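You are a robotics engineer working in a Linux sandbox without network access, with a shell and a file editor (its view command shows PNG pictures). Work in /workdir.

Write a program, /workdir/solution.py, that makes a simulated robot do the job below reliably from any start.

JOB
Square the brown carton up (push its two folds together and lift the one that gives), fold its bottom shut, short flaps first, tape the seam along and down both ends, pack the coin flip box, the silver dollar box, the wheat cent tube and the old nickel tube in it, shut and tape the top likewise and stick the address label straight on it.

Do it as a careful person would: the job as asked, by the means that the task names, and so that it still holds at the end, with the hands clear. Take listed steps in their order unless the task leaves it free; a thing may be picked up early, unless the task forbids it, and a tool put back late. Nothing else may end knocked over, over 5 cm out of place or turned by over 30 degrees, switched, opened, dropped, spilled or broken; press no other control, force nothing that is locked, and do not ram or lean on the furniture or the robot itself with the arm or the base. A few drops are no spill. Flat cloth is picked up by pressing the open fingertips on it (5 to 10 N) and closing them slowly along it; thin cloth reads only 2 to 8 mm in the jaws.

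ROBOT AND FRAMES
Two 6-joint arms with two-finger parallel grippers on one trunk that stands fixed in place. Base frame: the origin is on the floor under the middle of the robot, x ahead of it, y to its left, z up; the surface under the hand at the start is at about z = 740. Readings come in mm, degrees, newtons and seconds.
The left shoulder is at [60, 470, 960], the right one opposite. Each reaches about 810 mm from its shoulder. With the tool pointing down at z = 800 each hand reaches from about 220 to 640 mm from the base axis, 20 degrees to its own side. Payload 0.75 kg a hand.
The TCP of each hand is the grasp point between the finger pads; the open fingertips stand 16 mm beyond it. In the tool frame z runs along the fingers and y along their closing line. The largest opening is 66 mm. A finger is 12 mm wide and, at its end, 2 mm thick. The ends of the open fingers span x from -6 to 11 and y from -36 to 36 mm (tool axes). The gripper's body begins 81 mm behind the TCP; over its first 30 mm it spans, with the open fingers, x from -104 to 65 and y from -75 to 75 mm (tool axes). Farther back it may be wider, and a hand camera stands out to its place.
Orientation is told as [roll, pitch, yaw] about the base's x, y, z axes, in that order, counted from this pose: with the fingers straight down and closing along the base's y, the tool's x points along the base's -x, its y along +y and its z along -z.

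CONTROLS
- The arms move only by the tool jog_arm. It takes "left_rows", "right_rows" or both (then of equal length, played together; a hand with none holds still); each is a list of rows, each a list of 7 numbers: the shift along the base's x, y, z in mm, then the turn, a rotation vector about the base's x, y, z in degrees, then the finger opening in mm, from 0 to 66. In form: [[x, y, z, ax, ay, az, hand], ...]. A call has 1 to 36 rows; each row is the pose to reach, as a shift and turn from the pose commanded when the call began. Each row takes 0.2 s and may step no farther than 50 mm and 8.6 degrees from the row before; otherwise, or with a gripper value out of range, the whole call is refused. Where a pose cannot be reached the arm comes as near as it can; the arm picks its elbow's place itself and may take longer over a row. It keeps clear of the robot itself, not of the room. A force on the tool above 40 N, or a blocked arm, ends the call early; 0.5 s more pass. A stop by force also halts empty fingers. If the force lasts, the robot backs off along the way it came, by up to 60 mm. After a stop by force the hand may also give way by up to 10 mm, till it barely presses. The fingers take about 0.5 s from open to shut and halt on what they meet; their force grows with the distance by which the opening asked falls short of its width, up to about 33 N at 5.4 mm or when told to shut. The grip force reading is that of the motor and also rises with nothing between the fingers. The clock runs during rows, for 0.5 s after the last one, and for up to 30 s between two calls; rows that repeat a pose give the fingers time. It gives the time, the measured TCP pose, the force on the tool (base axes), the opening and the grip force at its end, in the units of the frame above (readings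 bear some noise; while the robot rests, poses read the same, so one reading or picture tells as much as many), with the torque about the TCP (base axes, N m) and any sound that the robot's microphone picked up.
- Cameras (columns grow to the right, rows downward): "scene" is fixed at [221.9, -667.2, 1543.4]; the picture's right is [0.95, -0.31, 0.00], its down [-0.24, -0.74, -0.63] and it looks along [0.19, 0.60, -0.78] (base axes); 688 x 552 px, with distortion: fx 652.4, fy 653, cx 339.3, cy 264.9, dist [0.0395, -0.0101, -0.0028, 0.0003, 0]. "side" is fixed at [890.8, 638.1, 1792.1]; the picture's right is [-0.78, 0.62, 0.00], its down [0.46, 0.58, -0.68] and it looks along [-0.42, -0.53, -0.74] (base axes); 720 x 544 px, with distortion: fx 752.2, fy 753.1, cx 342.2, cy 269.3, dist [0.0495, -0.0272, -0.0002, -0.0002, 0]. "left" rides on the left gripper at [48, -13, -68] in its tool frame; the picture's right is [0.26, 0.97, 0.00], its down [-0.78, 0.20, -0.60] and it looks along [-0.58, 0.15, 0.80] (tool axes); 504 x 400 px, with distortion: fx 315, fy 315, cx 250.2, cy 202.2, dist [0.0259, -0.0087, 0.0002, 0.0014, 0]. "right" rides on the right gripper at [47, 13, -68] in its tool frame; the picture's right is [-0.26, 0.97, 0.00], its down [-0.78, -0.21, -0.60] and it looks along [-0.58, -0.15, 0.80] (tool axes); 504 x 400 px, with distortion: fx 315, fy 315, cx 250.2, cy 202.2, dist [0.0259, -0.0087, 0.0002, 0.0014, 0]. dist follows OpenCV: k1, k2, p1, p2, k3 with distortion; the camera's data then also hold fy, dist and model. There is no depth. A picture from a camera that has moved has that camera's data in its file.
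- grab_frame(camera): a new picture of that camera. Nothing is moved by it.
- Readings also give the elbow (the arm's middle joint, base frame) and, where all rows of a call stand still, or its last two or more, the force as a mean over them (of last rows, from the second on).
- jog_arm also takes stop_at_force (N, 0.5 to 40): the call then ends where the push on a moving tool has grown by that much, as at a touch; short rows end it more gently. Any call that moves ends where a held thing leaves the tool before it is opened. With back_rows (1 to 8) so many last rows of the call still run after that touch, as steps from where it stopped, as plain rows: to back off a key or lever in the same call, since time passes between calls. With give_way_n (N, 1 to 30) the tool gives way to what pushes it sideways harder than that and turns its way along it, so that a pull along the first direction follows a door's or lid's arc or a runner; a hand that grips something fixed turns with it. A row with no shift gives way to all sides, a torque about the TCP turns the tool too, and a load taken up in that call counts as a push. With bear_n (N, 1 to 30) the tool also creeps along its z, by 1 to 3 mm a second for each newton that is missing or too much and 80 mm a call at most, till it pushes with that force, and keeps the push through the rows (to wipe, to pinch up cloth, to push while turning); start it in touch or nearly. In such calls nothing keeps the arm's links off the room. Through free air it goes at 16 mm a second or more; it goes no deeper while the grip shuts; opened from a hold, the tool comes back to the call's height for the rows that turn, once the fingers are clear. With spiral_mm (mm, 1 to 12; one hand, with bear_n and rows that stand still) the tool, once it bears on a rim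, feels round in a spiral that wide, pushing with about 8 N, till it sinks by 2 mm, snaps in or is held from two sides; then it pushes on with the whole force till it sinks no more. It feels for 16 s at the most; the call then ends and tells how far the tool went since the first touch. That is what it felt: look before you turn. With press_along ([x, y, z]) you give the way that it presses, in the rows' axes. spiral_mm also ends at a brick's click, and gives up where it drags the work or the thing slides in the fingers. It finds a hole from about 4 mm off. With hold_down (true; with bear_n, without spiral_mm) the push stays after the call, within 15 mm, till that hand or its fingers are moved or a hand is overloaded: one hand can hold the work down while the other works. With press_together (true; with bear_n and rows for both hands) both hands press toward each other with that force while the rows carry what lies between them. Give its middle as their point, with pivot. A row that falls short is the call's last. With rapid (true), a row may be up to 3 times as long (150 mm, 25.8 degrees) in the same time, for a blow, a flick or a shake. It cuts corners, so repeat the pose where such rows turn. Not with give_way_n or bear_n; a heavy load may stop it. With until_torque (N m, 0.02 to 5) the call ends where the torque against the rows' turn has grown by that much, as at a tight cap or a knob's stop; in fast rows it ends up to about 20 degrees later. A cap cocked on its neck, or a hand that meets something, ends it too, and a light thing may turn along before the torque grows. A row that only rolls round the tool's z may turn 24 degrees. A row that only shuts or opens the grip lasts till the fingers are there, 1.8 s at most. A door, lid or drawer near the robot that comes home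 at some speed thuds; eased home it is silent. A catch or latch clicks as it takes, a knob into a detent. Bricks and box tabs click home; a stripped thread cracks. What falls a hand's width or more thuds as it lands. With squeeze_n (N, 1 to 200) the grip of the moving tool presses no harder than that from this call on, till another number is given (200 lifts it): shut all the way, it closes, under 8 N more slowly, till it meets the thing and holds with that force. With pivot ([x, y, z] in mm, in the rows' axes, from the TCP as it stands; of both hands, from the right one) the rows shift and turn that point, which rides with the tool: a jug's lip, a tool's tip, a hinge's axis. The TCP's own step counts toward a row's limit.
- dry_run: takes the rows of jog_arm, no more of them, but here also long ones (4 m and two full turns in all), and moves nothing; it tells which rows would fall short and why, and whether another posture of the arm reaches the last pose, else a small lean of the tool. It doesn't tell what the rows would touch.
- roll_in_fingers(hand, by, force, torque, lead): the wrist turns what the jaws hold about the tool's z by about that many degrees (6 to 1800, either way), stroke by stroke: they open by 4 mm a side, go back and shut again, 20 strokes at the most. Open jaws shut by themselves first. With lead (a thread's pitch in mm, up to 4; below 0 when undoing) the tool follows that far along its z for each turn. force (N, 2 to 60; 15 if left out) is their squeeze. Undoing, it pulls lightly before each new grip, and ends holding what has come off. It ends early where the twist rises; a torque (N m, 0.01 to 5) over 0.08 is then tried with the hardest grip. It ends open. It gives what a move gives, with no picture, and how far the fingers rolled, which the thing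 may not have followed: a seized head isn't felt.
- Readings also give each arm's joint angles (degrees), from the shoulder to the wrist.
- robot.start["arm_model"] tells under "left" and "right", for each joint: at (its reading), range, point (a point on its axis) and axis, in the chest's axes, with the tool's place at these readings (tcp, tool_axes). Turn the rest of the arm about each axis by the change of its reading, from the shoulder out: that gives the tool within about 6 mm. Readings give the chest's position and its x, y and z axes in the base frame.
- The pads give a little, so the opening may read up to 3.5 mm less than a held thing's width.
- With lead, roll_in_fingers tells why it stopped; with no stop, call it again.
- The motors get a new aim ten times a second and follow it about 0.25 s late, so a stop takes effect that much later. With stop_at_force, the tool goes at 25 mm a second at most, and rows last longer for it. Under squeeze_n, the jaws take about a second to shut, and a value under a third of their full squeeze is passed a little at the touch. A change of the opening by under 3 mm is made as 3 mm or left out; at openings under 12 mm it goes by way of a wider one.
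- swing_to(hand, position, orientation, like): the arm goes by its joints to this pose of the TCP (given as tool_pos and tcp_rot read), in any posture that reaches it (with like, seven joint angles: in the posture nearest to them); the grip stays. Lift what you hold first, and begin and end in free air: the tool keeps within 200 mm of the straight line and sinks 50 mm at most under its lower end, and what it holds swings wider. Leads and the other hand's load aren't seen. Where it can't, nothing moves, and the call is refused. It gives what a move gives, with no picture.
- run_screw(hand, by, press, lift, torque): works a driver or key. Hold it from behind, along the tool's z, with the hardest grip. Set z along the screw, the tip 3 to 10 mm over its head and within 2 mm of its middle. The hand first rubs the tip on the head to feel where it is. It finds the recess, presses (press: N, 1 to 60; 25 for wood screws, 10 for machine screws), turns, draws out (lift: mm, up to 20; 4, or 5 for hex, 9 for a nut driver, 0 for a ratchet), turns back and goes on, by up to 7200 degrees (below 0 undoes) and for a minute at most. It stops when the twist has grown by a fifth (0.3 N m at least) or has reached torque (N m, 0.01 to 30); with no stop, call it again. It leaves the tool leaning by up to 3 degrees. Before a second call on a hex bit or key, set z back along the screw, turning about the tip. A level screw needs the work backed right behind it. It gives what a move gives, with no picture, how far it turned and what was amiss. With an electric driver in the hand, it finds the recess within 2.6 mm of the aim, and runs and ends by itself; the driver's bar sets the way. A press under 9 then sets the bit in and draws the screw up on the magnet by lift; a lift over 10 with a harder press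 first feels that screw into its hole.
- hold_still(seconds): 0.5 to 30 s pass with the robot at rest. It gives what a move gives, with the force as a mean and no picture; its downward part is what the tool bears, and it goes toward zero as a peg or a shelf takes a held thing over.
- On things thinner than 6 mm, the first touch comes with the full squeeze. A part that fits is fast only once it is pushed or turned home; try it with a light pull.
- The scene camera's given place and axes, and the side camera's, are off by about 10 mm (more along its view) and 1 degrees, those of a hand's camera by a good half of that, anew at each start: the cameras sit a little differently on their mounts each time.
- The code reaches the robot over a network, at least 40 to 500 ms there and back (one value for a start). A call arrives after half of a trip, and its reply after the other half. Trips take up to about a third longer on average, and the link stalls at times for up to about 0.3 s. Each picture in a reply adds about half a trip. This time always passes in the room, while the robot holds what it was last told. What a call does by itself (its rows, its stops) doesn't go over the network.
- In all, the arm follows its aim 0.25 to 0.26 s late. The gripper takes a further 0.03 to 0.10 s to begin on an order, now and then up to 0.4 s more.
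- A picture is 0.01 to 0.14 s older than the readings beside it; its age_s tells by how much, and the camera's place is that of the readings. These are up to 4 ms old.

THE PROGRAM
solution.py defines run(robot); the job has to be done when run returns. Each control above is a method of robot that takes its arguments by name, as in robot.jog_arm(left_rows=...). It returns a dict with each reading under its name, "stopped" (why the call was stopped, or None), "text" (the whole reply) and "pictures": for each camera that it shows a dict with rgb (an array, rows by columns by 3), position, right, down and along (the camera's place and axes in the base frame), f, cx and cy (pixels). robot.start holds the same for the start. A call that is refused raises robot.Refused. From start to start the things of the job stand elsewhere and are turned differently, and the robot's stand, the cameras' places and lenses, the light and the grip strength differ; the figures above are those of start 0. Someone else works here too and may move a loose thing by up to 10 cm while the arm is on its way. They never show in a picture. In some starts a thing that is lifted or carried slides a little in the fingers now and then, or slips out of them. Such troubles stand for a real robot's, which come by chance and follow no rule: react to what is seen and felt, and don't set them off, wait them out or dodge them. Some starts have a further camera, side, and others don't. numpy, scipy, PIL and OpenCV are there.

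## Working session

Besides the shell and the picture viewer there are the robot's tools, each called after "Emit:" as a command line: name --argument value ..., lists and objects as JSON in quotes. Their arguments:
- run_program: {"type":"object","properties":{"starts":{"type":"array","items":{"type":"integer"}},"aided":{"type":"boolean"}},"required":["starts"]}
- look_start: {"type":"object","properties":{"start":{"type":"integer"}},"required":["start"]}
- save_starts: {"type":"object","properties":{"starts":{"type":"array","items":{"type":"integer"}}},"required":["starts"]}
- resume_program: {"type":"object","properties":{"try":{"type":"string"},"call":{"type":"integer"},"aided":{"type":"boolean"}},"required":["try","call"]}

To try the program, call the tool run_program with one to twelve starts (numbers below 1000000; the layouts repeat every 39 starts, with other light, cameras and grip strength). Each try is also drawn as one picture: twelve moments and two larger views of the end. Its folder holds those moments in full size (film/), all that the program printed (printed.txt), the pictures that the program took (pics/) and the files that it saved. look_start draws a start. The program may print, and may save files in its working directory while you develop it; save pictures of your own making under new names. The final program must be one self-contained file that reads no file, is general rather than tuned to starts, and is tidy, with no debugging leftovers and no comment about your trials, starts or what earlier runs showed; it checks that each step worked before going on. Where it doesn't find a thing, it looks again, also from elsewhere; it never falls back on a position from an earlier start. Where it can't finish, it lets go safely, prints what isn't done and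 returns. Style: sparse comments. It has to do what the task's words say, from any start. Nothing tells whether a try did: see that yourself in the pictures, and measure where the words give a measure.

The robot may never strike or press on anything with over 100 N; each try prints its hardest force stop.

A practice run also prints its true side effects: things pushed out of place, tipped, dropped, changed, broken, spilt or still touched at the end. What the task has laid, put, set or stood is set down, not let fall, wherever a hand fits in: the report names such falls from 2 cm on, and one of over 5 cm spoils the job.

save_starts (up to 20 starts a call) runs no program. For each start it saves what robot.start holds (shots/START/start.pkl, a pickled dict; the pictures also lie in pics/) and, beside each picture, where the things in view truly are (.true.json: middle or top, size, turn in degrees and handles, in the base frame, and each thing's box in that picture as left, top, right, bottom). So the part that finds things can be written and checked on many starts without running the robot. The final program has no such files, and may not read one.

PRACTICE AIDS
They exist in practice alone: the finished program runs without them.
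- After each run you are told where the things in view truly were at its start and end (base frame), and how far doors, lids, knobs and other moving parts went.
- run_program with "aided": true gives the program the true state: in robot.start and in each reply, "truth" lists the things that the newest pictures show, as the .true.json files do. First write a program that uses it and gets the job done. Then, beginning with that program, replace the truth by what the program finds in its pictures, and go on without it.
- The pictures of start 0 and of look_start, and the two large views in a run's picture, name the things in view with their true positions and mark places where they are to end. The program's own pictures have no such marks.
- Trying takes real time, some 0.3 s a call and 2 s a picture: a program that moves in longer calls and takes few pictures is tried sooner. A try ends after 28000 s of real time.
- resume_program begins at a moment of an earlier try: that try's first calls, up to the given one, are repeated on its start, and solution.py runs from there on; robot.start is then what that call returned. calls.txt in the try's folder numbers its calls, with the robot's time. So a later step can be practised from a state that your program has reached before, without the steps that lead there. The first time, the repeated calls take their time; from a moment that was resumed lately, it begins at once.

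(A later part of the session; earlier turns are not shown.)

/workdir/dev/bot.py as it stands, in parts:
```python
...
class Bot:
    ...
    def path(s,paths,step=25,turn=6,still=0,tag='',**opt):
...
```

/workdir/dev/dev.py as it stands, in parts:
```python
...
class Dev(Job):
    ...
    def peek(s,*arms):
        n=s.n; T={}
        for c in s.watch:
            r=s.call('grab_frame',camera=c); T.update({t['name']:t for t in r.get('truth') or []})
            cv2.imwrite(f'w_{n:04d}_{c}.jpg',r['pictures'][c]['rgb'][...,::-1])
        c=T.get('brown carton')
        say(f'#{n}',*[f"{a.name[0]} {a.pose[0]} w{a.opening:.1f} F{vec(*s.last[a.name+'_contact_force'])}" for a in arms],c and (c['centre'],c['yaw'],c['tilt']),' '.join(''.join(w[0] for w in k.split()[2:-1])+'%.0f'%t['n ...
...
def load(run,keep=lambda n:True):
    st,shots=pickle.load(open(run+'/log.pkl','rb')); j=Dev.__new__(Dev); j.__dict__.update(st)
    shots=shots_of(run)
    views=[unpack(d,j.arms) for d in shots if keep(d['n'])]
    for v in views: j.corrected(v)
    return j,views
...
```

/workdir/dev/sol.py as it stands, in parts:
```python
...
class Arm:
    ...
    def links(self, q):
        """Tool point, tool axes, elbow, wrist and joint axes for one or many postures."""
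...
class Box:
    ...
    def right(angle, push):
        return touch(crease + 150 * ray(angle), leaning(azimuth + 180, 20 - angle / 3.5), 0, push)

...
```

View /workdir/v/a.jpg

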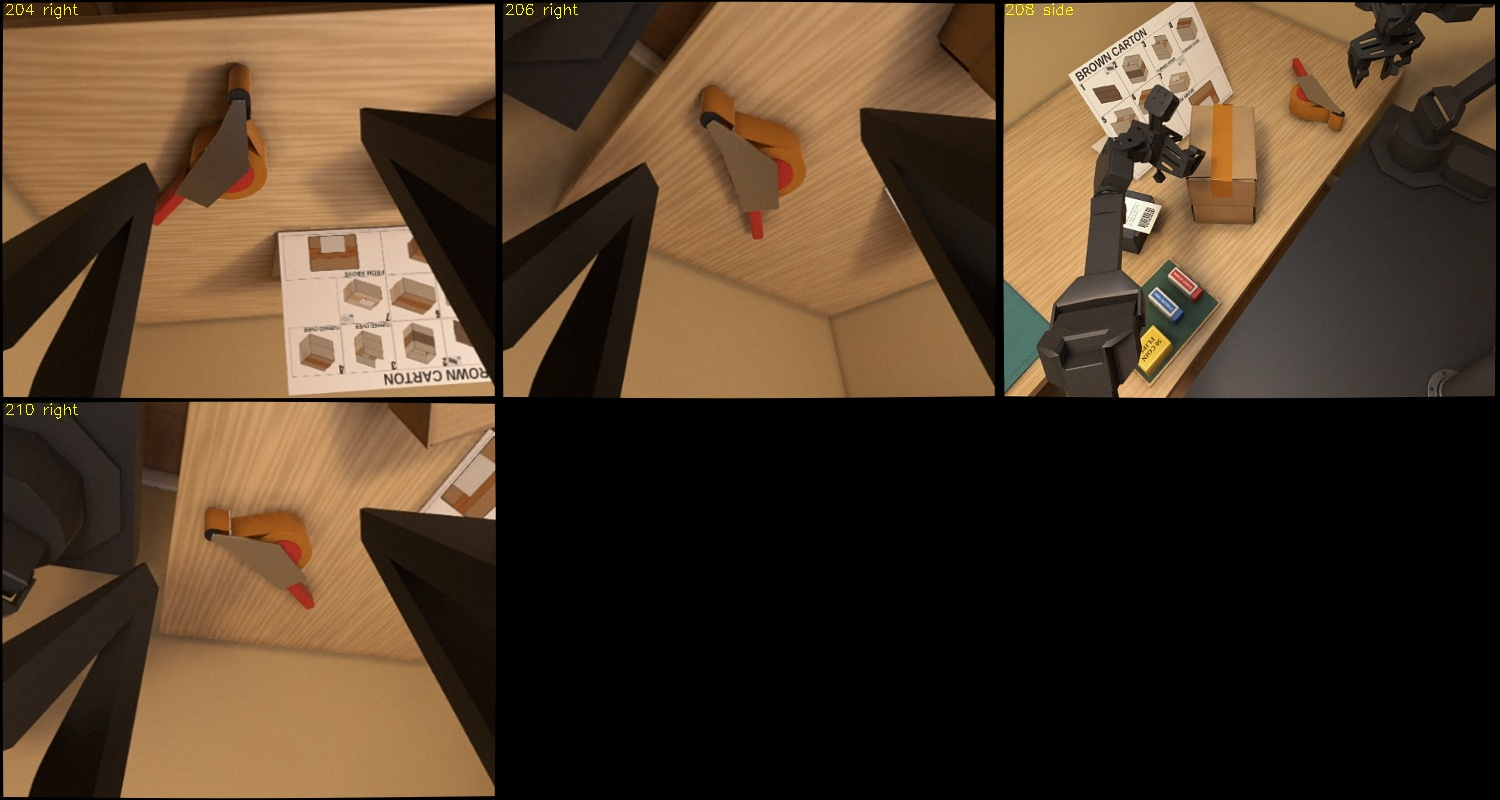

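View /workdir/runs/111_start145/film.png

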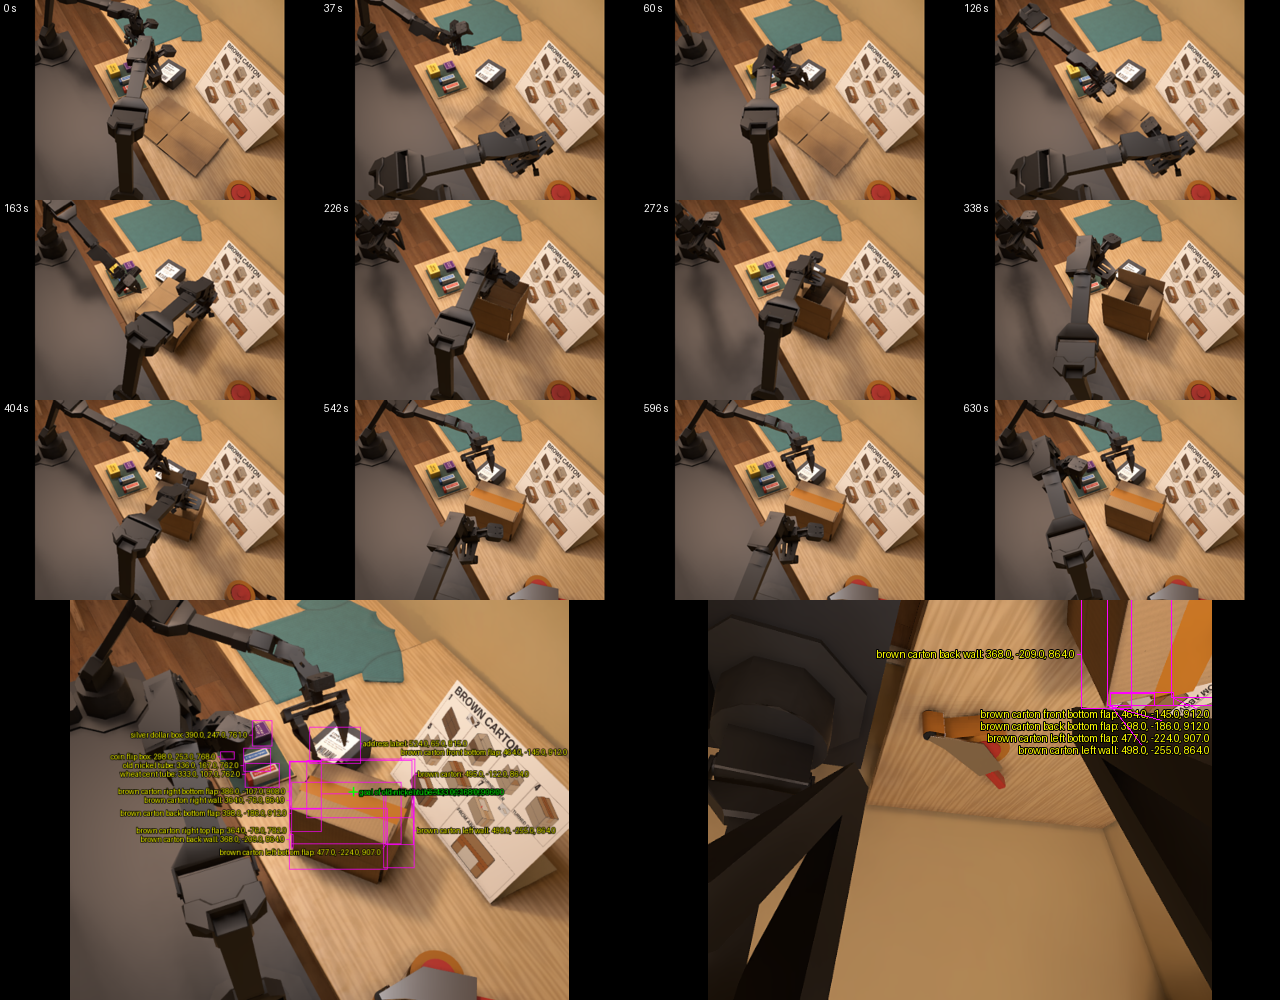

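```bash
cd /workdir; cat dev/dev.py | head -120; cat src/c_fit.py
```

```text
"""development harness: logging, saving and resuming"""
import sys,pickle,os,time,cv2,numpy as np
sys.path.insert(0,'/workdir/dev')
import sol
from sol import *
np.set_printoptions(precision=1,suppress=True,linewidth=170)
OUT=open('out.txt','a',buffering=1)
def say(*a,**k): print(*a,file=OUT,**k)
sol.say=say
def pack(v):
    d=dict(v.__dict__); d['cache']={}; d['rgb']=cv2.imencode('.png',v.rgb)[1]; d['arm']=v.arm and v.arm.name; d['postures']={a.name:x for a,x in v.postures.items()}; return d
def unpack(d,arms):
    v=View.__new__(View); v.__dict__.update(d); v.rgb=cv2.imdecode(d['rgb'],1); A={a.name:a for a in arms}; v.arm=A.get(d['arm']); v.postures={A[n]:x for n,x in d['postures'].items()}; v.cache={}; return v
class Dev(Job):
    n=0; t=0; truth={}; times={}
    def __init__(s,robot):
        super().__init__(robot); s.truth={}; s.shots=[]; s.cases=[]; s.note(robot.start)
    def note(s,r):
        for t in r.get('truth') or []: s.truth[t['name']]=dict(t,n=s.n)
        s.t=r.get('t',s.t)
    def call(s,control,**k):
        s.n+=1
        t0,t1=time.time(),s.t
        try: r=super().call(control,**k)
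        except Exception as e: say(f'#{s.n} EXC',control,e); s.n-=0; raise
        s.note(r); s.reply=r
        s.times[control]=s.times.get(control,0)+vec(1,time.time()-t0,s.t-t1,len(k.get('left_rows') or k.get('right_rows') or ())*.2)
        if 'left_tool_pos' in r: s.last={k:v for k,v in r.items() if k not in('pictures','truth')}
        for a in s.arms:
            if norm(vec(*r.get(a.name+'_contact_force',[0])))>29 and control!='grab_frame': say(f'#{s.n} F{a.name[0]}%.0f'%norm(vec(*r[a.name+'_contact_force'])),end=' ')
        if r.get('stopped'): say(f'#{s.n} STOP',r['stopped'][:150])
        x=[l for l in r.get('text','').split('\n') if l and not l.startswith(('left_','right_','t:','chest','left joints','right joints','stopped','stops so far','heard'))]
        if x and control!='grab_frame': say(f'#{s.n} TEXT',*[l[:200] for l in x])
        if s.watch and control!='grab_frame': s.peek(*[a for a in s.arms if a.name+'_rows' in k])
        return r
    def check(s,reply,arms):
        with open('rests.pkl','ab') as f:
            for a in arms: pickle.dump(dict(n=s.n,arm=a.name,goal=a.goal,sense=a.sense,push=a.push,sent=a.sent,read=a.read,offset=a.offset,held=len(a.held),rows=reply.get('heard'),err=a.pose[0]-a.way.p),f)
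        super().check(reply,arms)
    watch=()
    def peek(s,*arms):
        n=s.n; T={}
        for c in s.watch:
            r=s.call('grab_frame',camera=c); T.update({t['name']:t for t in r.get('truth') or []})
            cv2.imwrite(f'w_{n:04d}_{c}.jpg',r['pictures'][c]['rgb'][...,::-1])
        c=T.get('brown carton')
        say(f'#{n}',*[f"{a.name[0]} {a.pose[0]} w{a.opening:.1f} F{vec(*s.last[a.name+'_contact_force'])}" for a in arms],c and (c['centre'],c['yaw'],c['tilt']),' '.join(''.join(w[0] for w in k.split()[2:-1])+'%.0f'%t['now'] for k,t in T.items() if k.endswith(('flap','wall'))))
    def picture(s,name):
        v=super().picture(name); v.n=s.n; v.truth=s.reply.get('truth'); s.shots.append({'n':v.n}); f=open('shots.pkl','ab'); pickle.dump(pack(v),f); f.close(); return v
    def state(s): return {k:v for k,v in s.__dict__.items() if k not in('robot','shots','reply','views') and not callable(v)}
    def fresh(s,views): return {t['name']:t for v in views for t in v.truth or []}
    def recognise(s,name,views,reach=None):
        t0=time.time(); seek=s.seek; got=[]; s.seek=lambda *a:got.append(seek(*a)) or got[0]
        try: ok=super().recognise(name,views,reach)
        finally: del s.seek
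        f=got[0]; tr=true_pose(name,s.fresh(views)); e=''
        if tr is not None: e=f.pose[:len(tr)]-tr; e[2]=wrap(e[2],90 if 'dollar' in name else 180 if name in GOODS or name=='board' else 360)
        s.cases.append(('thing',name,[v.n for v in views],f,tr))
        say(f'#{s.n} {name}',f.pose,'m%.0f'%f.match,'err',e,'' if ok else 'MISSED'); return ok
    def see_box(s,expected,arms=None,**k):
        n=s.n
        try: V=super().see_box(expected,arms,**k)
        except Failed: say(f'#{s.n} box MISSED',sol.LAST.pose,'m%.0f'%sol.LAST.match,s.truth.get('brown carton')); raise
        finally: s.cases.append(('box',expected,[v['n'] for v in s.shots if v['n']>n],k))
        say(f'#{s.n} box',s.box.pose,'m%.0f'%sol.LAST.match,box_error(s.box,s.fresh(V))); return V
    def see_roll(s):
        n=s.n
        try: super().see_roll()
        finally: say(f'#{s.n} roll',s.quarters,s.box.pose,'m%.0f'%sol.LAST.match,box_error(s.box,{k:t for k,t in s.truth.items() if t['n']>n}))
    def see_carton(s,**k):
        n=s.n; near=s.sleeve
        try: return super().see_carton(**k)
        finally:
            s.cases.append(('sleeve',near,[v['n'] for v in s.shots if v['n']>n])); T={k:t for k,t in s.truth.items() if t['n']>n}
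            say(f'#{s.n} sleeve',s.sleeve,'true m%.0f'%sol.LAST.match,*[(T[k]['centre'],T[k]['yaw'],T[k]['tilt']) for k in T if k=='brown carton'],*[T[k]['now'] for k in T if k.endswith('wall')])
    def go(s,first=0,last=99):
        try:
            for i,(_,step) in enumerate(s.steps()):
                if first<=i<=last:
                    t0=time.time(); step(); s.save(str(i)); say(f'== {i} {step.__name__} done, real {time.time()-t0:.0f}')
        except Exception:
            import traceback; say(traceback.format_exc()[-700:])
        finally: s.dump(); say('doubts',s.doubts,'times',{k:np.round(v).tolist() for k,v in s.times.items()})
    def save(s,name):
        pickle.dump(s.state(),open(f'st_{name}.pkl','wb')); say('SAVED',name,'call',s.n,'t',s.t,end=' ') 
    def grip(s,arm,width,**k):
        r=super().grip(arm,width,**k)
        if width==0 and r>6: say(f'  grip {arm.name[0]} {r:.1f} {s.last[arm.name+"_finger_force"]}N',end=' ')
        return r
    def see_gun(s):
        f=super().see_gun(); t=s.truth.get('red tape gun'); say('   true gun tilt',t and (t['tilt'],s.n-t['n'])); return f
    def run_tape(s,grip,first):
        s.tape_args=grip,first; s.save('t%d'%s.n); say()
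        return super().run_tape(grip,first)
    def dump(s): pickle.dump((s.state(),s.shots),open('log.pkl','wb'))
def shots_of(run):
    if not os.path.exists(run+'/shots.pkl'): return pickle.load(open(run+'/log.pkl','rb'))[1]
    f=open(run+'/shots.pkl','rb'); shots=[]
    while f.peek(1): shots.append(pickle.load(f))
    return shots
def load(run,keep=lambda n:True):
    st,shots=pickle.load(open(run+'/log.pkl','rb')); j=Dev.__new__(Dev); j.__dict__.update(st)
    shots=shots_of(run)
    views=[unpack(d,j.arms) for d in shots if keep(d['n'])]
    for v in views: j.corrected(v)
    return j,views
class Fake:
    """stands in for the robot: goes where it is told"""
    Refused=RuntimeError
    def __init__(s,n): s.start=pickle.load(open(f'/workdir/shots/{n}/start.pkl','rb'))
def resume(robot,run,name):
    j=Dev.__new__(Dev); j.__dict__.update(pickle.load(open(f'/workdir/runs/{run}/st_{name}.pkl','rb'))); j.robot=robot; j.shots=[]; j.cases=[]; j.note(robot.start); j.reply=robot.start
    for a in j.arms: a.take(robot.start); a.__dict__.setdefault('trim',np.zeros(6)); a.__dict__.setdefault('idle',True); a.__dict__.setdefault('in_step',True)
    return j
def true_flat(j):
    T={k:t for k,t in j.truth.items() if t['n']==j.n}
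    if 'brown carton' in T: t=T['brown carton']; return vec(*t['centre'][:2],t['yaw'])
    t=T['brown carton back wall']; c=np.array(t['centre']); a=unit(level(np.array(t['pivot'])-c)); return vec(*(c-150*a)[:2],azimuth_of(a))

_search=sol.search
# ---------------------------------------------------------------- shapes

# Dots are points on edges with the edge's direction, plates a corner and two sides, spots points by colour.
Part = namedtuple('Part', 'dots plates spots', defaults=(np.zeros((0, 3, 3)), {}))


def line(*corners, pitch=12):
    dots = []
    for a, b in zip(np.array(corners, float), corners[1:]):
        n = max(2, round(norm(b - a) / pitch))
        dots += [(a + (k + 0.5) / n * (b - a), unit(b - a)) for k in range(n)]
    return np.array(dots)


def outline(x, y, z, pitch=12):
    return line(*[(x[i], y[j], z) for i, j in ((0, 0), (1, 0), (1, 1), (0, 1), (0, 0))], pitch=pitch)


def circle(centre, radius, count):
    return np.array([(centre + radius * heading(a), heading(a + 90)) for a in np.arange(count) * 360 / count])


def lattice(*ranges):
    return np.stack(np.meshgrid(*ranges, indexing='ij'), -1).reshape(-1, len(ranges)).astype(float)


def cuboid(x, y, z, pitch=10):
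    low, high = np.transpose([x, y, z]).astype(float)
    sides = np.diag(high - low)
    plates = [(corner, s * sides[i - 1], s * sides[i - 2]) for i in range(3) for corner, s in ((low, 1), (high, -1))]
    uprights = [line((a, b, z[0]), (a, b, z[1]), pitch=pitch) for a in x for b in y]
    return Part(np.vstack([outline(x, y, h, pitch) for h in z] + uprights), np.array(plates))


def lying(part, height=TABLE):
    """The shape of a part that rests on something; its pose is x, y, azimuth and, if given, height."""
    return lambda pose: [(part, np.c_[pose[:, :2], pose[:, 3] if pose.shape[1] > 3 else np.full(len(pose), height)],
                          about(2, pose[:, 2]))]


def evidence(views, shape, poses, blur, rough=False):
    """For each pose and each dot or spot of a shape: the support summed over the views, and how many see it."""
    points, ways, plates, colours = [], [], [], []
    for part, p, R in shape(poses):
        dots = part.dots[::4 if rough else 1]
        turn = np.swapaxes(R, 1, 2)
        points.append(p[:, None] + dots[:, 0] @ turn)
        ways.append(dots[:, 1] @ turn)
        plates.append(part.plates @ turn[:, None] + vec(1, 0, 0)[:, None] * p[:, None, None])
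        colours += [(name, p[:, None] + spots @ turn) for name, spots in part.spots.items()]
    points = np.concatenate(points + [spots for _, spots in colours], 1, dtype=np.float32)
    ways, plates = np.concatenate(ways, 1, dtype=np.float32), np.concatenate(plates, 1, dtype=np.float32)
    opaque = plates.shape[1] and not rough
    if opaque:
        normal = unit(np.cross(plates[:, :, 1], plates[:, :, 2]))
        gauge = np.concatenate([plates[:, :, 1:] / norm(plates[:, :, 1:])[..., None] ** 2, normal[:, :, None]], 2)
        origin = (gauge @ plates[:, :, 0, :, None])
        a, b, h = np.moveaxis(gauge @ np.swapaxes(points, 1, 2)[:, None] - origin, 2, 0)
    support, seen = np.zeros((2,) + points.shape[:2], np.float32)
    n = ways.shape[1]
    for view in views:
        rows, columns = view.pixels(points)
        shown = view.clear[rows, columns]
        if not shown.any():
            continue
        if opaque:
            ea, eb, eh = np.moveaxis(gauge @ view.eye.astype(np.float32)[:, None] - origin, 2, 0)
            t = h / (h - eh + 1e-6)
            shown = shown * ~((t > 0) & (t < 1) & (abs(h) > 2.2) & (abs(a + t * (ea - a) - 0.5) < 0.51)
                              & (abs(b + t * (eb - b) - 0.5) < 0.51)).any(1)
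        d = ways @ (view.axes @ view.K.T).astype(np.float32)
        angle = np.arctan2(d[..., 1] - rows[:, :n] * d[..., 2], d[..., 0] - columns[:, :n] * d[..., 2])
        bins = np.rint(angle * View.BINS / np.pi).astype(int) % View.BINS
        rows, columns = rows >> (blur >= 2), columns >> (blur >= 2)
        values, first = [view.edges(blur)[bins, rows[:, :n], columns[:, :n]]], n
        for name, spots in colours:
            span = slice(first, first + spots.shape[1])
            values.append(view.colour(name, blur)[rows[:, span], columns[:, span]])
            first = span.stop
        support += np.hstack(values) * shown
        seen += shown
    return support, seen


def scores(views, shape, poses, blur, rough=False):
    chunks = np.array_split(poses, len(poses) // (4000 if rough else 150) + 1)
    return np.concatenate([evidence(views, shape, chunk, blur, rough)[0].sum(1) for chunk in chunks])


def refine(views, shape, pose, spread, blurs=(4, 2, 2, 1, 1, 1, 1)):
    """Climbs to the pose near the given one that the views support best."""
    chance = np.random.default_rng(0)
    mean = pose
    for i, blur in enumerate(blurs):
        steps = chance.normal(size=(120, len(pose))) * (chance.random((120, len(pose))) < 0.6)
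        tried = np.vstack([pose, mean, pose + steps * spread * 0.65 ** i])
        score = scores(views, shape, tried, blur)
        order = np.argsort(-score)
        pose, mean = tried[order[0]], tried[order[:6]].mean(0)
    return pose, score.max()


Found = namedtuple('Found', 'pose score match')


def search(views, shape, grid, spread, keep=3):
    """The best pose of a shape, from the most promising ones of a grid; match is its mean support."""
    score, found = scores(views, shape, grid, 4, rough=True), []
    for _ in range(keep):
        seed = grid[score.argmax()]
        found.append(refine(views, shape, seed, vec(*spread)))
        score[(abs(grid - seed) <= 3 * vec(*spread)).all(1)] = -np.inf
    pose, total = max(found, key=lambda f: f[1])
    support, seen = evidence(views, shape, pose[None], 1)
    return Found(pose, total, support.sum() / max(seen.sum(), seen.size / 2))


def coloured(part, **spots):
    return part._replace(spots={name: np.array(points, float) for name, points in spots.items()})


def flat_carton():
    def at(u, v):
        return u, v, min(12.5, 12.5 + (u + 35) * 0.035)
    edges = [line(at(-185, v), at(-35, v), at(185, v)) for v in (-123, -48, 48, 123)]
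    edges += [line(at(u, -123), at(u, 123)) for u in (-184, 184)]
    edges += [line(at(u, 52 * s), at(u, 123 * s), pitch=8) for u in (-38, -32) for s in (-1, 1)]
    return Part(np.vstack(edges))


def tape_gun():
    """Its origin is the middle of the handle, x runs to the roll and z along the roll's axis."""
    handle = cuboid((-55, 73), (-10, 10), (-14, 14))
    hub = vec(128, 24, 25)
    rims = [circle(hub, 55, 28), circle(hub, 38, 24), circle(ROLLER + 25 * Z, 11, 6)]
    return coloured(handle._replace(dots=np.vstack([handle.dots] + rims)),
                    red=np.vstack([lattice(range(-45, 70, 12), [0], [14]), circle(hub, 26, 8)[:, 0]]),
                    orange=circle(hub, 47, 10)[:, 0], black=[ROLLER + 25 * Z])


def gun_head():
    """The roll, the roller and the tape between them."""
    hub, edges = vec(128, 24, 0), []
    for side in (-24 * Z, 24 * Z):
        edges += [circle(hub + side, 55, 36)[24:], circle(ROLLER + side, 13.5, 12),
                  line(vec(177, 49, 0) + side, vec(221, -38, 0) + side, pitch=10)]
    edges += [line(rim - 24 * Z, rim + 24 * Z, pitch=5) for rim in (ROLLER + 13.5 * heading(a) for a in (35, 215, 280))]
    tape = ROLLER + lattice(range(-52, 11, 4), [0], (-20, -7, 7, 20)) @ about(2, 35).T
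    beside = ROLLER + np.vstack([lattice((17, 21, 25), [0], range(-21, 22, 6)),
                                 lattice(range(-12, 13, 4), [0], (-32, -28, 28, 32))]) @ about(2, 35).T
    return coloured(Part(np.vstack(edges)), orange=tape, plain=beside)


def gun_grip(pose):
    """The tool in the gun's axes, once the gun has slid along its handle and dipped in the fingers."""
    return Way(GUN_GRIP.p + pose[..., :1] * X, about(1, -pose[..., 1]) @ GUN_GRIP.R)


def held_gun(p, R):
    def shape(pose):
        grip = gun_grip(pose)
        axes = R @ np.swapaxes(grip.R, 1, 2)
        return [(GUN_HEAD, p - (axes @ grip.p[..., None])[..., 0], axes)]
    return shape


def label_feeder():
    """Its origin is under the middle of the label, x points into the feeder."""
    body = cuboid((-22, 85), (-60, 60), (0, 75), 20)
    return coloured(body._replace(dots=np.vstack([body.dots, outline((-57, 57), (-38, 38), 75, 5)])),
                    white=lattice((-52, -25, 0, 25, 52), (-34, 34), [75]),
                    black=np.vstack([lattice((-20, 10, 40, 70), (-49, 49), [75]), lattice([70], (-20, 20), [75])]))


def parcel(size, **spots):
    """A cuboid good; the spots on its top are given as shares of its length and width."""
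    x, y, z = size
    return coloured(cuboid((-x / 2, x / 2), (-y / 2, y / 2), (0, z), 7),
                    **{colour: lattice(along, across, [1]) * size for colour, (along, across) in spots.items()})


def faces(colour, size):
    """Sizes and parts of a good as it may lie, its usual way first; a tube has a coloured stripe and cap."""
    x, y, z = size
    if x > 3 * y:
        return [(size, parcel(size, **{colour: (np.linspace(-.4, .4, 12), [0])})),
                (size, parcel(size, white=(np.linspace(-.4, .25, 6), [0]), **{colour: ((.42, .46), (-.25, 0, .25))}))]
    spots = {colour: (np.linspace(-.4, .4, 4), (-.36, 0, .36))}
    return [(s, parcel(s, **spots)) for s in dict.fromkeys([(x, y, z), (x, z, y), (y, z, x)])]


def leaflet():
    def at(up, across):
        return up / 2, across, up * cos(30)
    return coloured(Part(line(at(0, -210), at(0, 210), at(306, 210), at(306, -210), at(0, -210), pitch=25)),
                    white=[at(up, s) for up in (10, 80, 150, 220, 296) for s in (-202, 202)]
                    + [at(up, s) for up in (8, 298) for s in range(-160, 161, 80)])


def panel(half, length, sides=(-1, 1), end=True):
    """A piece of card that runs along z from a crease on the x axis."""
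    edges = [line((s * half, 0, 0), (s * half, 0, length)) for s in sides]
    edges += [line((-half, 0, length), (half, 0, length))] * end
    return Part(np.vstack(edges), np.array([[(-half, 0, 0), (2 * half, 0, 0), (0, 0, length)]], float))


def taped_lid():
    edges = [line((-111, s, -30), (-111, s, 2), (111, s, 2), (111, s, -30), pitch=8) for s in (-24, 24)]
    return coloured(Part(np.vstack(edges), np.array([[(-110, -75, 0), (220, 0, 0), (0, 150, 0)]], float)),
                    orange=lattice(range(-90, 91, 30), (-16, 16), [2]))


def carton_parts(rim, axes, shear, angles, open_below):
    """Walls and flaps of the squared carton; rim is the middle of its upper creases. Without angles it is taped."""
    parts, across = [(LID, rim, axes)] * (angles is None), about(2, -shear)[..., 0]
    for i, (offset, facing) in enumerate(((110 * X, 180 - shear), (-110 * X, -shear),
                                          (-75 * across, 180 + 0 * shear), (75 * across, 0 * shear))):
        p, R = rim + (axes @ offset[..., None])[..., 0], axes @ about(2, facing)
        down = R @ about(0, 180)
        wall, flap = PANELS[i // 2]
        parts += [(wall, p, down)] + [(flap, p + 96 * down[..., 2], down)] * open_below
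        if angles is not None:
            parts.append((flap, p - R[..., 2] * (4 if i < 2 else 0), R @ about(0, -angles[:, i])))
    return parts


def standing(height, taped):
    """The shape of the carton with its upper creases at a height; its pose is that of a Box."""
    return lambda pose: carton_parts(np.c_[pose[:, :2], np.full(len(pose), height)], about(2, pose[:, 2]),
                                     pose[:, 3], None if taped else pose[:, 4:], height > UPRIGHT)


def rolled(quarters):
    """The shape of the carton with its bottom taped, rolled away from the robot out of standing upside down."""
    def shape(pose):
        axes = about(2, pose[:, 2]) @ about(0, 90 * quarters)
        middle = np.c_[pose[:, :2], np.full(len(pose), TABLE + (86, 76)[quarters % 2])]
        return carton_parts(middle + 85 * axes[..., 2], axes, np.full(len(pose), 90), None, True)
    return shape


def sleeve(pose):
    """The shape of the opened carton on its side; the pose is x, y and azimuth of the wall below, and the shear."""
    axes = about(2, pose[:, 2]) @ about(0, 90) @ about(2, 180)
    middle = np.c_[pose[:, :2], np.full(len(pose), TABLE + 2)] - 75 * (axes @ about(2, pose[:, 3]))[..., 0]
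    return carton_parts(middle + 48 * axes[..., 2], axes, 180 - pose[:, 3], np.zeros((len(pose), 4)), True)


def wall_and_flap(half):
    wall = panel(half, 96, sides=[1])
    return wall._replace(dots=np.vstack([wall.dots, line((-half, 0, 0), (half, 0, 0))])), panel(half - 3, 75)


UPSIDE_DOWN, UPRIGHT = 912.0, 838.0  # heights of the upper creases
ROLLER = vec(233, -31.5, 0)
GUN_GRIP = Way(vec(53, 0, 0), leaning(0, 0, 180))  # the tool in the gun's axes
PANELS = wall_and_flap(75), wall_and_flap(110)
FLAT, LID, GUN, GUN_HEAD, FEEDER, LEAFLET = flat_carton(), taped_lid(), tape_gun(), gun_head(), label_feeder(), leaflet()
LABEL = coloured(Part(outline((-57, 57), (-38, 38), 0, 6)), white=lattice((-52, -25, 0, 25, 52), (-34, 34), [0]))
BOARD = coloured(Part(outline((-105, 105), (-80, 80), 8)), green=outline((-99, 99), (-74, 74), 8, 30)[:, 0])
TABLE_EDGE = Part(line((0, -600, 0), (0, 300, 0), pitch=8))
GOODS = {'old nickel tube': ('blue', (85, 28, 28)), 'wheat cent tube': ('red', (85, 28, 28)),
         'coin flip box': ('yellow', (70, 54, 40)), 'silver dollar box': ('purple', (54, 54, 26))}
```

```bash
cd /workdir; grep -l "left the tool" runs/*/out.txt | while read f; do echo "$f: $(grep -a -c 'load has slipped' $f) $(grep -a 'load has slipped' $f | cut -c1-60 | tr '\n' ';')"; done | grep -v ": 0" ; python3 - <<'E'
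import pickle,sys
sys.path.insert(0,'dev')
import os; os.chdir('/tmp')
from dev import *
f=open('/workdir/runs/111_start145/rests.pkl','rb'); R=[]
while f.peek(1): R.append(pickle.load(f))
j,_=load('/workdir/runs/111_start145',lambda n:False)
for r in R:
    if 175<=r['n']<=200 and r['arm']=='right':
        p,Rm=j.right.links(r['read']+r['offset'])[:2]
        print(r['n'],r['goal'],p,Rm[:,2],r['err'],r['rows'])
E
```

```text
runs/091_start47/out.txt: 1   TROUBLE pack_good the load has slipped out of the fingers;
runs/100_start100/out.txt: 1   TROUBLE present_gun the load has slipped out of the finger;
runs/106_start137/out.txt: 1   TROUBLE present_gun the load has slipped out of the finger;
runs/111_start142/out.txt: 2   TROUBLE pack_good the load has slipped out of the fingers;  TROUBLE present_gun the load has slipped out of the finger;
runs/111_start145/out.txt: 1   TROUBLE put_gun_back the load has slipped out of the finge;Traceback (most recent call last):
  File "<stdin>", line 7, in <module>
NameError: name 'load' is not defined. Did you mean: 'float'?
```

```bash
cd /tmp; cat > /tmp/t1.py <<'E'
import pickle,sys
sys.path.insert(0,'/workdir/dev')
from dev import *
run,a,b=sys.argv[1],int(sys.argv[2]),int(sys.argv[3])
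f=open(f'/workdir/runs/{run}/rests.pkl','rb'); R=[]
while f.peek(1): R.append(pickle.load(f))
j,_=load(f'/workdir/runs/{run}',lambda n:False)
for r in R:
    if a<=r['n']<=b and r['arm']=='right':
        p,Rm=j.right.links(r['read']+r['offset'])[:2]
        print(r['n'],r['goal'],p,Rm[:,2].round(2),r['err'],r['rows'])
E
python3 /tmp/t1.py 111_start145 175 200; cd /workdir;  grep -a -v '^\s*$' runs/111_start142/out.txt | cut -c1-220 | sed -n 20,120p
```

```text
176 [-23.4  25.3 116.8   0.   37.9 164.5] [ 397.7 -613.9  769.7] [ 0.  0. -1.] [1.3 1.8 0.7] None
177 [-23.4  25.3 116.8   0.   37.9 164.5] [ 396.8 -614.4  768.6] [ 0.  0. -1.] [ 0.4  1.3 -0.4] None
178 [-20.9  20.8  94.2   0.   65.1 167. ] [ 465.4 -625.4  892.1] [ 0. -0. -1.] [-0.4 -0.1 -0.6] None
179 [-20.9  20.8  94.2   0.   65.1 167. ] [ 465.3 -625.2  892.6] [-0.  0. -1.] [-0.6  0.1 -0.1] None
180 [-20.9  16.9  88.    0.   75.1 167. ] [ 464.8 -624.4  949.4] [-0.  0. -1.] [-1.   0.8 -3.3] None
181 [-15.  -4. 105.   0.  79.   0.] [ 381.2 -555.9 1002.9] [-0.  0. -1.] [-0.9  0.4 -3.3] None
182 [-10.   30.2  54.6  52.6  83.  -33.1] [ 615.9 -408.6 1091.7] [ 0.3  0.7 -0.6] [-0.1 -1.  -6.7] None
183 [-10.   30.2  54.6  52.6  83.  -33.1] [ 616.3 -407.9 1092. ] [ 0.3  0.7 -0.6] [ 0.3 -0.3 -6.4] None
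185 [-12.3  37.1  67.4  62.1  77.7 -45.3] [ 622.7 -416.1  989.1] [ 0.3  0.8 -0.5] [ 0.5 -0.1  0.2] None
186 [ -9.9  32.2  76.1  63.4  73.9 -47.6] [ 603.  -390.6  988.3] [ 0.3  0.8 -0.5] [ 0.  -0.3 -0.7] rip
187 [  0.2  12.7  82.7  47.5  62.5 -40.8] [ 564.3 -337.  1081.2] [ 0.4  0.7 -0.6] [ 1.1  0.1 -1.8] rip, rip
188 [ 19.4  -0.3  97.4  37.4  46.6 -26.3] [ 480.9 -227.7 1090.4] [ 0.4  0.6 -0.7] [-0.8  0.3 -0.6] rip, rip, rip
190 [ 66.2   5.9  85.  -39.3  58.3  33.7] [ 359.3  -61.6 1119.5] [ 0.7  0.3 -0.7] [1.8 0.3 5.5] rip, rip, rip, rip
191 [ 87.2  40.3  60.8 -71.5  88.   31.1] [ 268.2   51.1 1027. ] [ 0.9 -0.1 -0.3] [-6.6  2.3 -1.5] rip
192 [ 87.   39.6  61.9 -71.5  87.7  31.3] [ 275.2   46.4 1029.4] [ 0.9 -0.1 -0.3] [-1.7  0.3 -0.6] rip
193 [ 87.3  42.   63.2 -71.6  86.8  35. ] [ 277.7   47.8 1001. ] [ 0.9 -0.1 -0.3] [ 3.5 -1.8  1. ] rip, rip
194 [ 80.3  23.1  76.4 -56.1  70.6  43.6] [ 300.6   14.1 1049. ] [ 0.8  0.1 -0.6] [-1.   1.2  0.7] snap
195 [  8.2   6.   74.6  37.   66.5 -25. ] [ 528.6 -292.  1170.7] [ 0.4  0.6 -0.7] [-0.2 -1.   1.7] None
197 [-15.  -4. 105.   0.  79.   0.] [ 402.1 -540.8 1021.9] [ 0.1  0.  -1. ] [20.  15.5 15.7] thud
198 [-13.3  -3.2 101.1   2.8  79.5  -1.6] [ 402.  -541.3 1021.8] [ 0.1  0.  -1. ] [-0.1 -0.5 -0.1] None
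199 [-13.5  -3.3  84.    2.8  96.7  -1. ] [ 400.2 -541.2 1109.6] [ 0.1  0.  -1. ] [-0.2  0.7 -2.2] None
#105 sleeve [ 402.8 -135.5  -98.3   81.8] true m19 ([401.0, -136.0, 742.0], -98.0, 0) 82.1 97.9 82.1
#122 box [ 383.2 -185.9  122.5   97.6    0.8   -5.6   -3.1   -2.6] m22 true l0(-2,-0,0) r0(1,-5,0) n-0(0,-1,0) f0(-1,-4,0)
SAVED 1 call 122 t 285.0 == 1 square_up done, real 391
#141 box [ 375.8 -173.5  122.5   91.8   -1.1   60.    -3.7   -2.5] m24 true l0(-3,1,0) r64(1,-4,0) n-1(-0,0,0) f0(-2,-3,0)
#152 box [ 376.2 -169.8  121.9   91.6   63.2   60.7   -4.2   -1.9] m27 true l65(-3,2,0) r64(1,-4,0) n-1(0,1,0) f-0(-1,-3,0)
#162 box [ 378.9 -178.9  122.2   91.8   62.4  102.1   -3.6   -3.4] m27 true l65(-3,1,0) r107(1,-5,0) n-1(0,0,0) f-0(-2,-4,0)
#172 box [ 372.8 -166.   121.7   91.9   92.2   87.2   -4.4   -1.4] m26 true l93(-4,1,0) r91(0,-4,0) n-1(-1,0,0) f-0(-3,-3,0)
#198 box [ 373.3 -168.2  120.6   93.3   91.    89.6   87.3   88.2] m22 true l90(-5,-2,0) r90(-2,-4,0) n90(-3,-1,0) f90(-6,-5,0)
#203 gun [ 265.2 -577.9    6.9] m39 err [-3.8 -3.9 -0.1] 
  grip r 22.0 11.4N   grip r 21.8 22.9N   gun in hand [-8.  43.4] 37.570755
   true gun tilt (88, 0)
SAVED t212 call 212 t 488.5 
  heard 1 0 [ 0.3  0.7 -2.1]   heard 3 0 [ 3.3 -1.8 -0.7]   heard 7 0 [ 3.6  0.8 -0. ]   heard 12 0 [-1.1 -5.1 -4.3]   heard 14 0 [-1.4 -4.7 -1.4]   heard 14 1 [ 2.2 -0.3  1.2] #231 gun [ 273.1 -578.8    9.4] m41 err [-1
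#238 box [ 372.3 -163.8  120.3   91.9   90.    90.    90.    90. ] m32 true l90(-1,0,0) r90(2,-3,0) n90(1,-0,0) f90(-0,-3,0)
  tape [18. 14. 15. 15.]
  tape [82. 82. 83. 84. 85. 84. 85. 85. 86. 87. 86. 89. 87. 87. 85. 89. 88. 89. 88. 84. 84.]
  tape [71. 68. 69. 67.]
SAVED 2 call 240 t 588.4 == 2 close done, real 524
#255 roll 2 [ 376.9 -188.8  120.1   87.1    0.8   -6.3   -2.    -1.2] m25 true l0(-2,-0,0) r0(2,-5,0) n0(1,-1,0) f1(-1,-4,0)
SAVED 3 call 255 t 633.6 == 3 turn_over done, real 79
#260 old nickel tube [338.2 180.   12.8 748.   85.   28.   28. ] m40 err [ 6.2 -2.  -0.2  0. ] 
  grip l 27.5 23.2N #274 old nickel tube [438.   41.2  21.  738.1  85.   28.   28. ] m39 err [ 3.  -3.8  1.  -1.9] 
  grip r 27.8 23.2N   check box [ 377.  -188.1  120.3   87.5    1.6   -6.8   -2.9   -0.7] 21.501253
  shows old nickel tube [np.int64(90)]
#291 wheat cent tube [323.  239.9  12.4 746.1  85.   28.   28. ] m32 err [ 6.  -2.1 -0.6 -1.9] 
  grip l 27.5 23.3N #305 wheat cent tube [438.   41.4  20.8 740.1  85.   28.   28. ] m30 err [ 4.  -3.6 -0.2  0.1] 
  grip r 27.5 23.4N #308 STOP stopped in row 5 (right hand): the held thing left the tool; the commanded pose is now the measured one
  TROUBLE pack_good the load has slipped out of the fingers
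#321 box [ 377.  -189.3  119.5   86.2   -0.    -7.    -1.5   -3.5] m23 true l0(-2,1,0) r0(1,-6,0) n0(-0,-1,0) f-1(-1,-4,0)
  shows wheat cent tube [np.int64(0)]
#329 wheat cent tube [444.2  25.5   7.3 738.7  85.   28.   28. ] m41 err [ 3.2 -3.5 88.3 -1.3] 
#335 wheat cent tube [443.3  25.3   8.  739.1  85.   28.   28. ] m42 err [ 2.3 -3.7 89.  -0.9] 
  grip l 27.5 23.0N #351 wheat cent tube [439.4  42.4  20.8 738.7  85.   28.   28. ] m51 err [ 3.4 -3.6 89.8 -1.3] 
  grip r 27.5 22.9N   check box [ 376.3 -189.9  119.9   86.9    0.    -6.3   -1.    -3.2] 21.487936
  shows wheat cent tube [np.int64(24)]
#369 coin flip box [393.2 113.4 103.2 747.9  70.   54.   40. ] m45 err [ 3.2 -2.6 -0.8 -0.1] 
  grip l 52.5 22.6N #383 coin flip box [379.5 101.8  79.3 748.6  70.   54.   40. ] m48 err [ 3.5 -2.2 -0.7  0.6] 
  grip r 52.8 23.1N   check box [ 377.2 -188.1  119.9   86.8    1.5   -8.6   -3.5   -2.3] 21.043148
  shows coin flip box [np.int64(297)]
#400 silver dollar box [305.3  89.5 102.7 747.9  54.   54.   26. ] m42 err [ 3.3 -1.5 -0.3 -0.1] 
  grip r 53.1 22.8N   check box [ 378.1 -188.   120.3   87.5    0.9   -6.7   -3.8   -1.9] 20.898478
  shows silver dollar box [np.int64(230)]
#419 box [ 376.2 -188.7  119.6   87.3    2.    -6.5   -2.4   -4. ] m22 true l0(-1,0,0) r0(2,-6,0) n0(2,-1,0) f-1(-1,-5,0)
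SAVED 4 call 419 t 943.0 == 4 pack done, real 376
#430 box [ 374.9 -187.2  119.3   87.     2.    57.    -2.    -4.4] m23 true l0(-2,0,0) r62(2,-6,0) n0(1,-1,0) f-1(-1,-4,0)
#441 box [ 375.  -188.1  119.7   86.2   62.9   57.5   -0.5   -3. ] m27 true l63(-3,0,0) r62(1,-6,0) n0(-0,-1,0) f-1(-1,-4,0)
#445 STOP stopped in row 2 (right hand): the held thing left the tool; the commanded pose is now the measured one
#452 box [ 376.7 -192.5  120.    86.1   62.3   70.3   -1.3   -3.7] m28 true l63(-3,0,0) r73(0,-6,0) n0(-1,-1,0) f-1(-2,-4,0)
#462 box [ 375.  -189.9  120.    85.8   82.3   70.8   -0.8   -2.5] m26 true l82(-4,1,0) r73(1,-5,0) n0(-2,-0,0) f-1(-2,-4,0)
#472 box [ 376.1 -193.6  120.6   86.3   82.7   80.5   -1.1   -3.8] m28 true l82(-4,0,0) r83(1,-5,0) n0(-2,-1,0) f-1(-3,-4,0)
#487 Fr31 #488 Fr30 #489 Fr30 #490 Fr29 #501 box [ 378.5 -194.2  122.4   88.8   91.    94.1   88.3   88.3] m26 true l93(-3,-3,0) r94(0,-4,0) n90(-2,-2,0) f90(-2,-6,0)
#506 gun [ 270.4 -579.2    8.6] m39 err [-4.6 -3.2 -0.4] 
  grip r 22.0 11.6N   grip r 21.8 22.5N   gun in hand [-9.4 42.3] 40.471962
   true gun tilt (87, 0)
SAVED t515 call 515 t 1136.2 
  heard 1 0 [-0.5  0.3 -3.2]   heard 3 0 [ 1.9  0.9 -0.6]   heard 7 0 [4.6 1.1 0.4] #520 Fl30   heard 12 0 [-0.7 -1.2 -3.8]   heard 14 1 [ 0.3 -1.6 -3.5]   heard 15 2 [ 0.6 -1.6  1.1] #534 gun [ 277.4 -576.1    8.2] m42 
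#540 gun [ 277.9 -574.5    8.4] m44 err [-4.1 -1.5  0.4] 
#546 box [ 386.6 -198.4  120.4   89.2   90.    90.    90.    90. ] m38 true l90(-1,-1,0) r90(3,-3,0) n90(1,-0,0) f90(0,-4,0)
  tape [20. 17. 21. 28.]
  tape [89. 87. 85. 86. 87. 87. 87. 86. 87. 87. 87. 86. 88. 89. 86. 86. 85. 86. 83. 86. 86.]
  tape [56. 57. 53. 52.]
#557 gun [ 277.4 -576.     8.1] m40 err [-4.6 -3.   0.1] 
  grip r 22.0 10.7N #560 STOP stopped in row 14 (right hand): the held thing left the tool; the commanded pose is now the measured one
  TROUBLE present_gun the load has slipped out of the fingers
#573 gun [ 284.5 -595.6   10.2] m45 err [-3.5 -2.6  0.2] 
#578 gun [ 285.8 -596.7   10.2] m40 err [-2.2 -3.7  0.2] 
  grip r 22.3 11.9N   grip r 22.0 22.6N #591 gun [ 269.9 -579.8    9. ] m41 err [-3.1 -2.8  0. ] 
#596 gun [ 270.2 -579.9    9.2] m40 err [-2.8 -2.9  0.2] 
  grip r 22.3 11.7N   grip r 22.0 22.4N   gun in hand [-8.7 49.1] 37.59155
   true gun tilt (94, 0)
SAVED t605 call 605 t 1369.9 
  heard 1 0 [-0.7  0.5 -3.1]   heard 3 0 [ 0.9 -0.9  0.1]   heard 7 0 [3.3 0.2 0.4]   heard 12 0 [-0.9 -2.  -2.3]   heard 13 0 [-1.6 -1.8 -1.3]   heard 13 1 [ 0.9 -1.3  0.6] #624 gun [ 274.6 -578.     8.1] m42 err [-3.4 
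#632 box [ 387.  -199.8  120.4   89.    90.    90.    90.    90. ] m38 true l90(-2,-1,0) r90(2,-4,0) n90(0,0,0) f90(-1,-4,0)
  tape [17. 26. 22. 27.]
  tape [87. 86. 85. 85. 86. 87. 87. 86. 89. 86. 84. 87. 86. 85. 87. 86. 85. 85. 84. 85. 87.]
  tape [54. 52. 53. 49.]
SAVED 5 call 634 t 1467.9 == 5 close done, real 728
#640 feeder [506.9 189.7   9.7] m47 err [ 5.9 -5.3 -0.3] 
  label on feeder [np.float64(-12.5), np.float64(-25.0), np.float64(40.833333333333336)]
  TROUBLE take_label the label has stayed on the feeder
#656 feeder [431.9 180.8  25.4] m21 err [ 1.9 -9.2  2.4] 
#662 feeder [505.3 190.    9.6] m12 err [186.3  25.  -84.4] MISSED
#668 feeder [ 641.2 -133.3   73.5] m5 err [ 246.2 -556.3   61.5] MISSED
#674 feeder [ 643.8 -135.5   64.7] m4 err [ 487.8 -164.5  -41.3] MISSED
  TROUBLE take_label the feeder is not to be seen
#681 feeder [420.8 202.9  47.8] m19 err [-0.2 -8.1 -4.2] 
#687 feeder [505.5 190.4   9.6] m13 err [203.5  23.4 -77.4] MISSED
#693 feeder [505.5 190.4   9.6] m13 err [ 114.5 -239.6  -13.4] MISSED
#699 feeder [ 643.8 -135.4   64.8] m5 err [ 486.8 -164.4  -41.2] MISSED
  TROUBLE take_label the feeder is not to be seen
#706 feeder [420.8 204.6  47.7] m18 err [-0.2 -7.4 -5.3] 
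#712 feeder [505.4 190.3   9.7] m13 err [202.4  22.3 -79.3] MISSED
#718 feeder [505.5 190.4   9.7] m13 err [ 113.5 -241.6   -7.3] MISSED
#724 feeder [505.8 190.1   9.3] m12 err [354.8 162.1 -95.7] MISSED
  TROUBLE take_label the feeder is not to be seen
 done, real {time.time()-t0:.0f}')
                    ~~~~^^
  File "/workdir/dev/sol.py", line 2357, in label
    self.attempt(self.take_label, tries=4, arms=[self.left])
    ~~~~~~~~~~~~^^^^^^^^^^^^^^^^^^^^^^^^^^^^^^^^^^^^^^^^^^^^
  File "/workdir/dev/sol.py", line 1846, in attempt
```

```bash
cd /workdir; for r in 091_start47 100_start100 106_start137; do echo == $r; grep -a -B3 -A6 'load has slipped' runs/$r/out.txt | cut -c1-200; done; python3 /tmp/t1.py 106_start137 1 2000 | grep -a thud; python3 /tmp/t1.py 100_start100 1 2000 | grep -a thud;  python3 /tmp/t1.py 111_start142 1 2000 | grep -a thud; python3 /tmp/t1.py 111_start142 556 562;  ls -d runs/1[01]* | tr '\n' ' '
```

```text
== 091_start47
#279 old nickel tube [268.7 -35.6  40.  738.8  85.   28.   28. ] m19 err [-2.3  1.4  0.  -1.2] 
  grip l 27.6 32.9N #294 old nickel tube [299.   17.   41.  738.6  85.   28.   28. ] m32 err [-2.  -0.   0.  -1.4] 
  grip r 27.6 33.0N #298 STOP stopped in row 4 (right hand): the held thing left the tool; the commanded pose is now the measured one
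  TROUBLE pack_good the load has slipped out of the fingers
#310 box [ 425.1 -162.4  126.7   87.6    0.5   -4.3   -0.8   -2.5] m24 true l-0(2,-1,0) r0(5,-5,0) n1(4,-0,0) f0(3,-5,0)
  shows old nickel tube [np.int64(0)]
#319 old nickel tube [414.9  29.4 -15.7 739.   85.   28.   28. ] m24 err [ -1.1   0.4 -88.7  -1. ] 
#324 old nickel tube [414.6  30.1 341.8 739.8  85.   28.   28. ] m25 err [-1.4  1.1 88.8 -0.2] 
  grip l 27.6 32.5N #342 old nickel tube [302.   17.4  42.  738.5  85.   28.   28. ] m42 err [ -1.    0.4 -89.   -1.5] 
  grip r 27.6 33.2N   check box [ 428.1 -163.6  127.8   90.4   -0.4   -2.8   -2.2    0. ] 20.387804
== 100_start100
#175 box [ 433.4 -150.8  124.1   92.7   89.8   92.8   89.4   88.5] m25 true l90(-3,-2,0) r90(1,1,0) n90(-1,1,0) f90(-0,-2,0)
#180 gun [ 363.9 -488.    21.4] m36 err [5.9 3.  1.4] 
  grip r 22.1 10.6N #184 STOP stopped in row 12 (right hand): the held thing left the tool; the commanded pose is now the measured one
  TROUBLE present_gun the load has slipped out of the fingers
#196 gun [ 370.2 -505.8   21.2] m44 err  
#201 gun [ 372.3 -505.7   22.7] m34 err [5.3 4.3 2.7] 
  grip r 22.4 11.2N   grip r 21.8 22.1N   gun in hand [-5.3 45.5] 33.741463
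   true gun tilt (90, 0)
  heard 0 0
  TROUBLE the tape does not take
== 106_start137
#177 box [ 430.1 -142.8  128.8   92.7   89.8   91.1   87.3   88.2] m27 true l90(-6,1,0) r90(-2,2,0) n90(-4,4,0) f90(-5,-1,0)
#182 gun [ 364.7 -476.5   20.1] m40 err [ 4.7 -0.5  0.1] 
  grip r 22.0 10.2N #185 STOP stopped in row 14 (right hand): the held thing left the tool; the commanded pose is now the measured one
  TROUBLE present_gun the load has slipped out of the fingers
#198 gun [ 377.9 -497.2   21.4] m42 err  
#203 gun [ 376.3 -496.9   21.1] m40 err [ 5.3 -0.9  1.1] 
  grip r 22.0 10.7N   grip r 21.8 28.1N   gun in hand [-12.4  47.5] 37.98122
   true gun tilt (93, 0)
  heard 1 0 [ 1.  -0.5 -1.7]   heard 3 0 [ 2.6 -1.6 -0.8]   heard 6 0 [ 3.3  0.  -0.7]   heard 11 0 [ 0.5 -1.7 -0. ]   heard 11 1 [ 1.7 -1.5  1.7] #230 gun [ 383.2 -471.4   20. ] m41 err [ 5.2 -0.4 -0
#236 gun [ 385.3 -470.7   20.6] m42 err  
558 [-20.1  16.3 134.7   0.   29.1 151.9] [ 330.3 -568.6  769.4] [ 0. -0. -1.] [ 0.4 -0.   0.4] None
559 [-20.1  16.3 134.7   0.   29.1 151.9] [ 329.9 -569.   768.2] [-0. -0. -1.] [-0.1 -0.5 -0.8] None
560 [-14.7   6.9 114.9   0.   58.2 157.3] [ 370.  -563.4  862.1] [ 0. -0. -1.] [-29.3  -4.7 -30.5] None
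562 [-16.7   5.9 123.4  -0.1  50.3 155.4] [ 369.9 -563.   862. ] [ 0. -0. -1.] [-0.1  0.4 -0.1] None
runs/100_start100 runs/100_start119 runs/100_start120 runs/100_start52 runs/100_start56 runs/100_start74 runs/100_start77 runs/100_start87 runs/101_start77 runs/102_start56 runs/103_start56 runs/104_start74 runs/105_start74 runs/106_start100 runs/106_start123 runs/106_start128 runs/106_start132 runs/106_start133 runs/106_start136 runs/106_start137 runs/106_start74 runs/106_start77 runs/107_start128 runs/108_start128 runs/109_start128 runs/110_start128 runs/111_start138 runs/111_start140 runs/111_start141 runs/111_start142 runs/111_start143 runs/111_start144 runs/111_start145 runs/111_start146 runs/111_start147 
```

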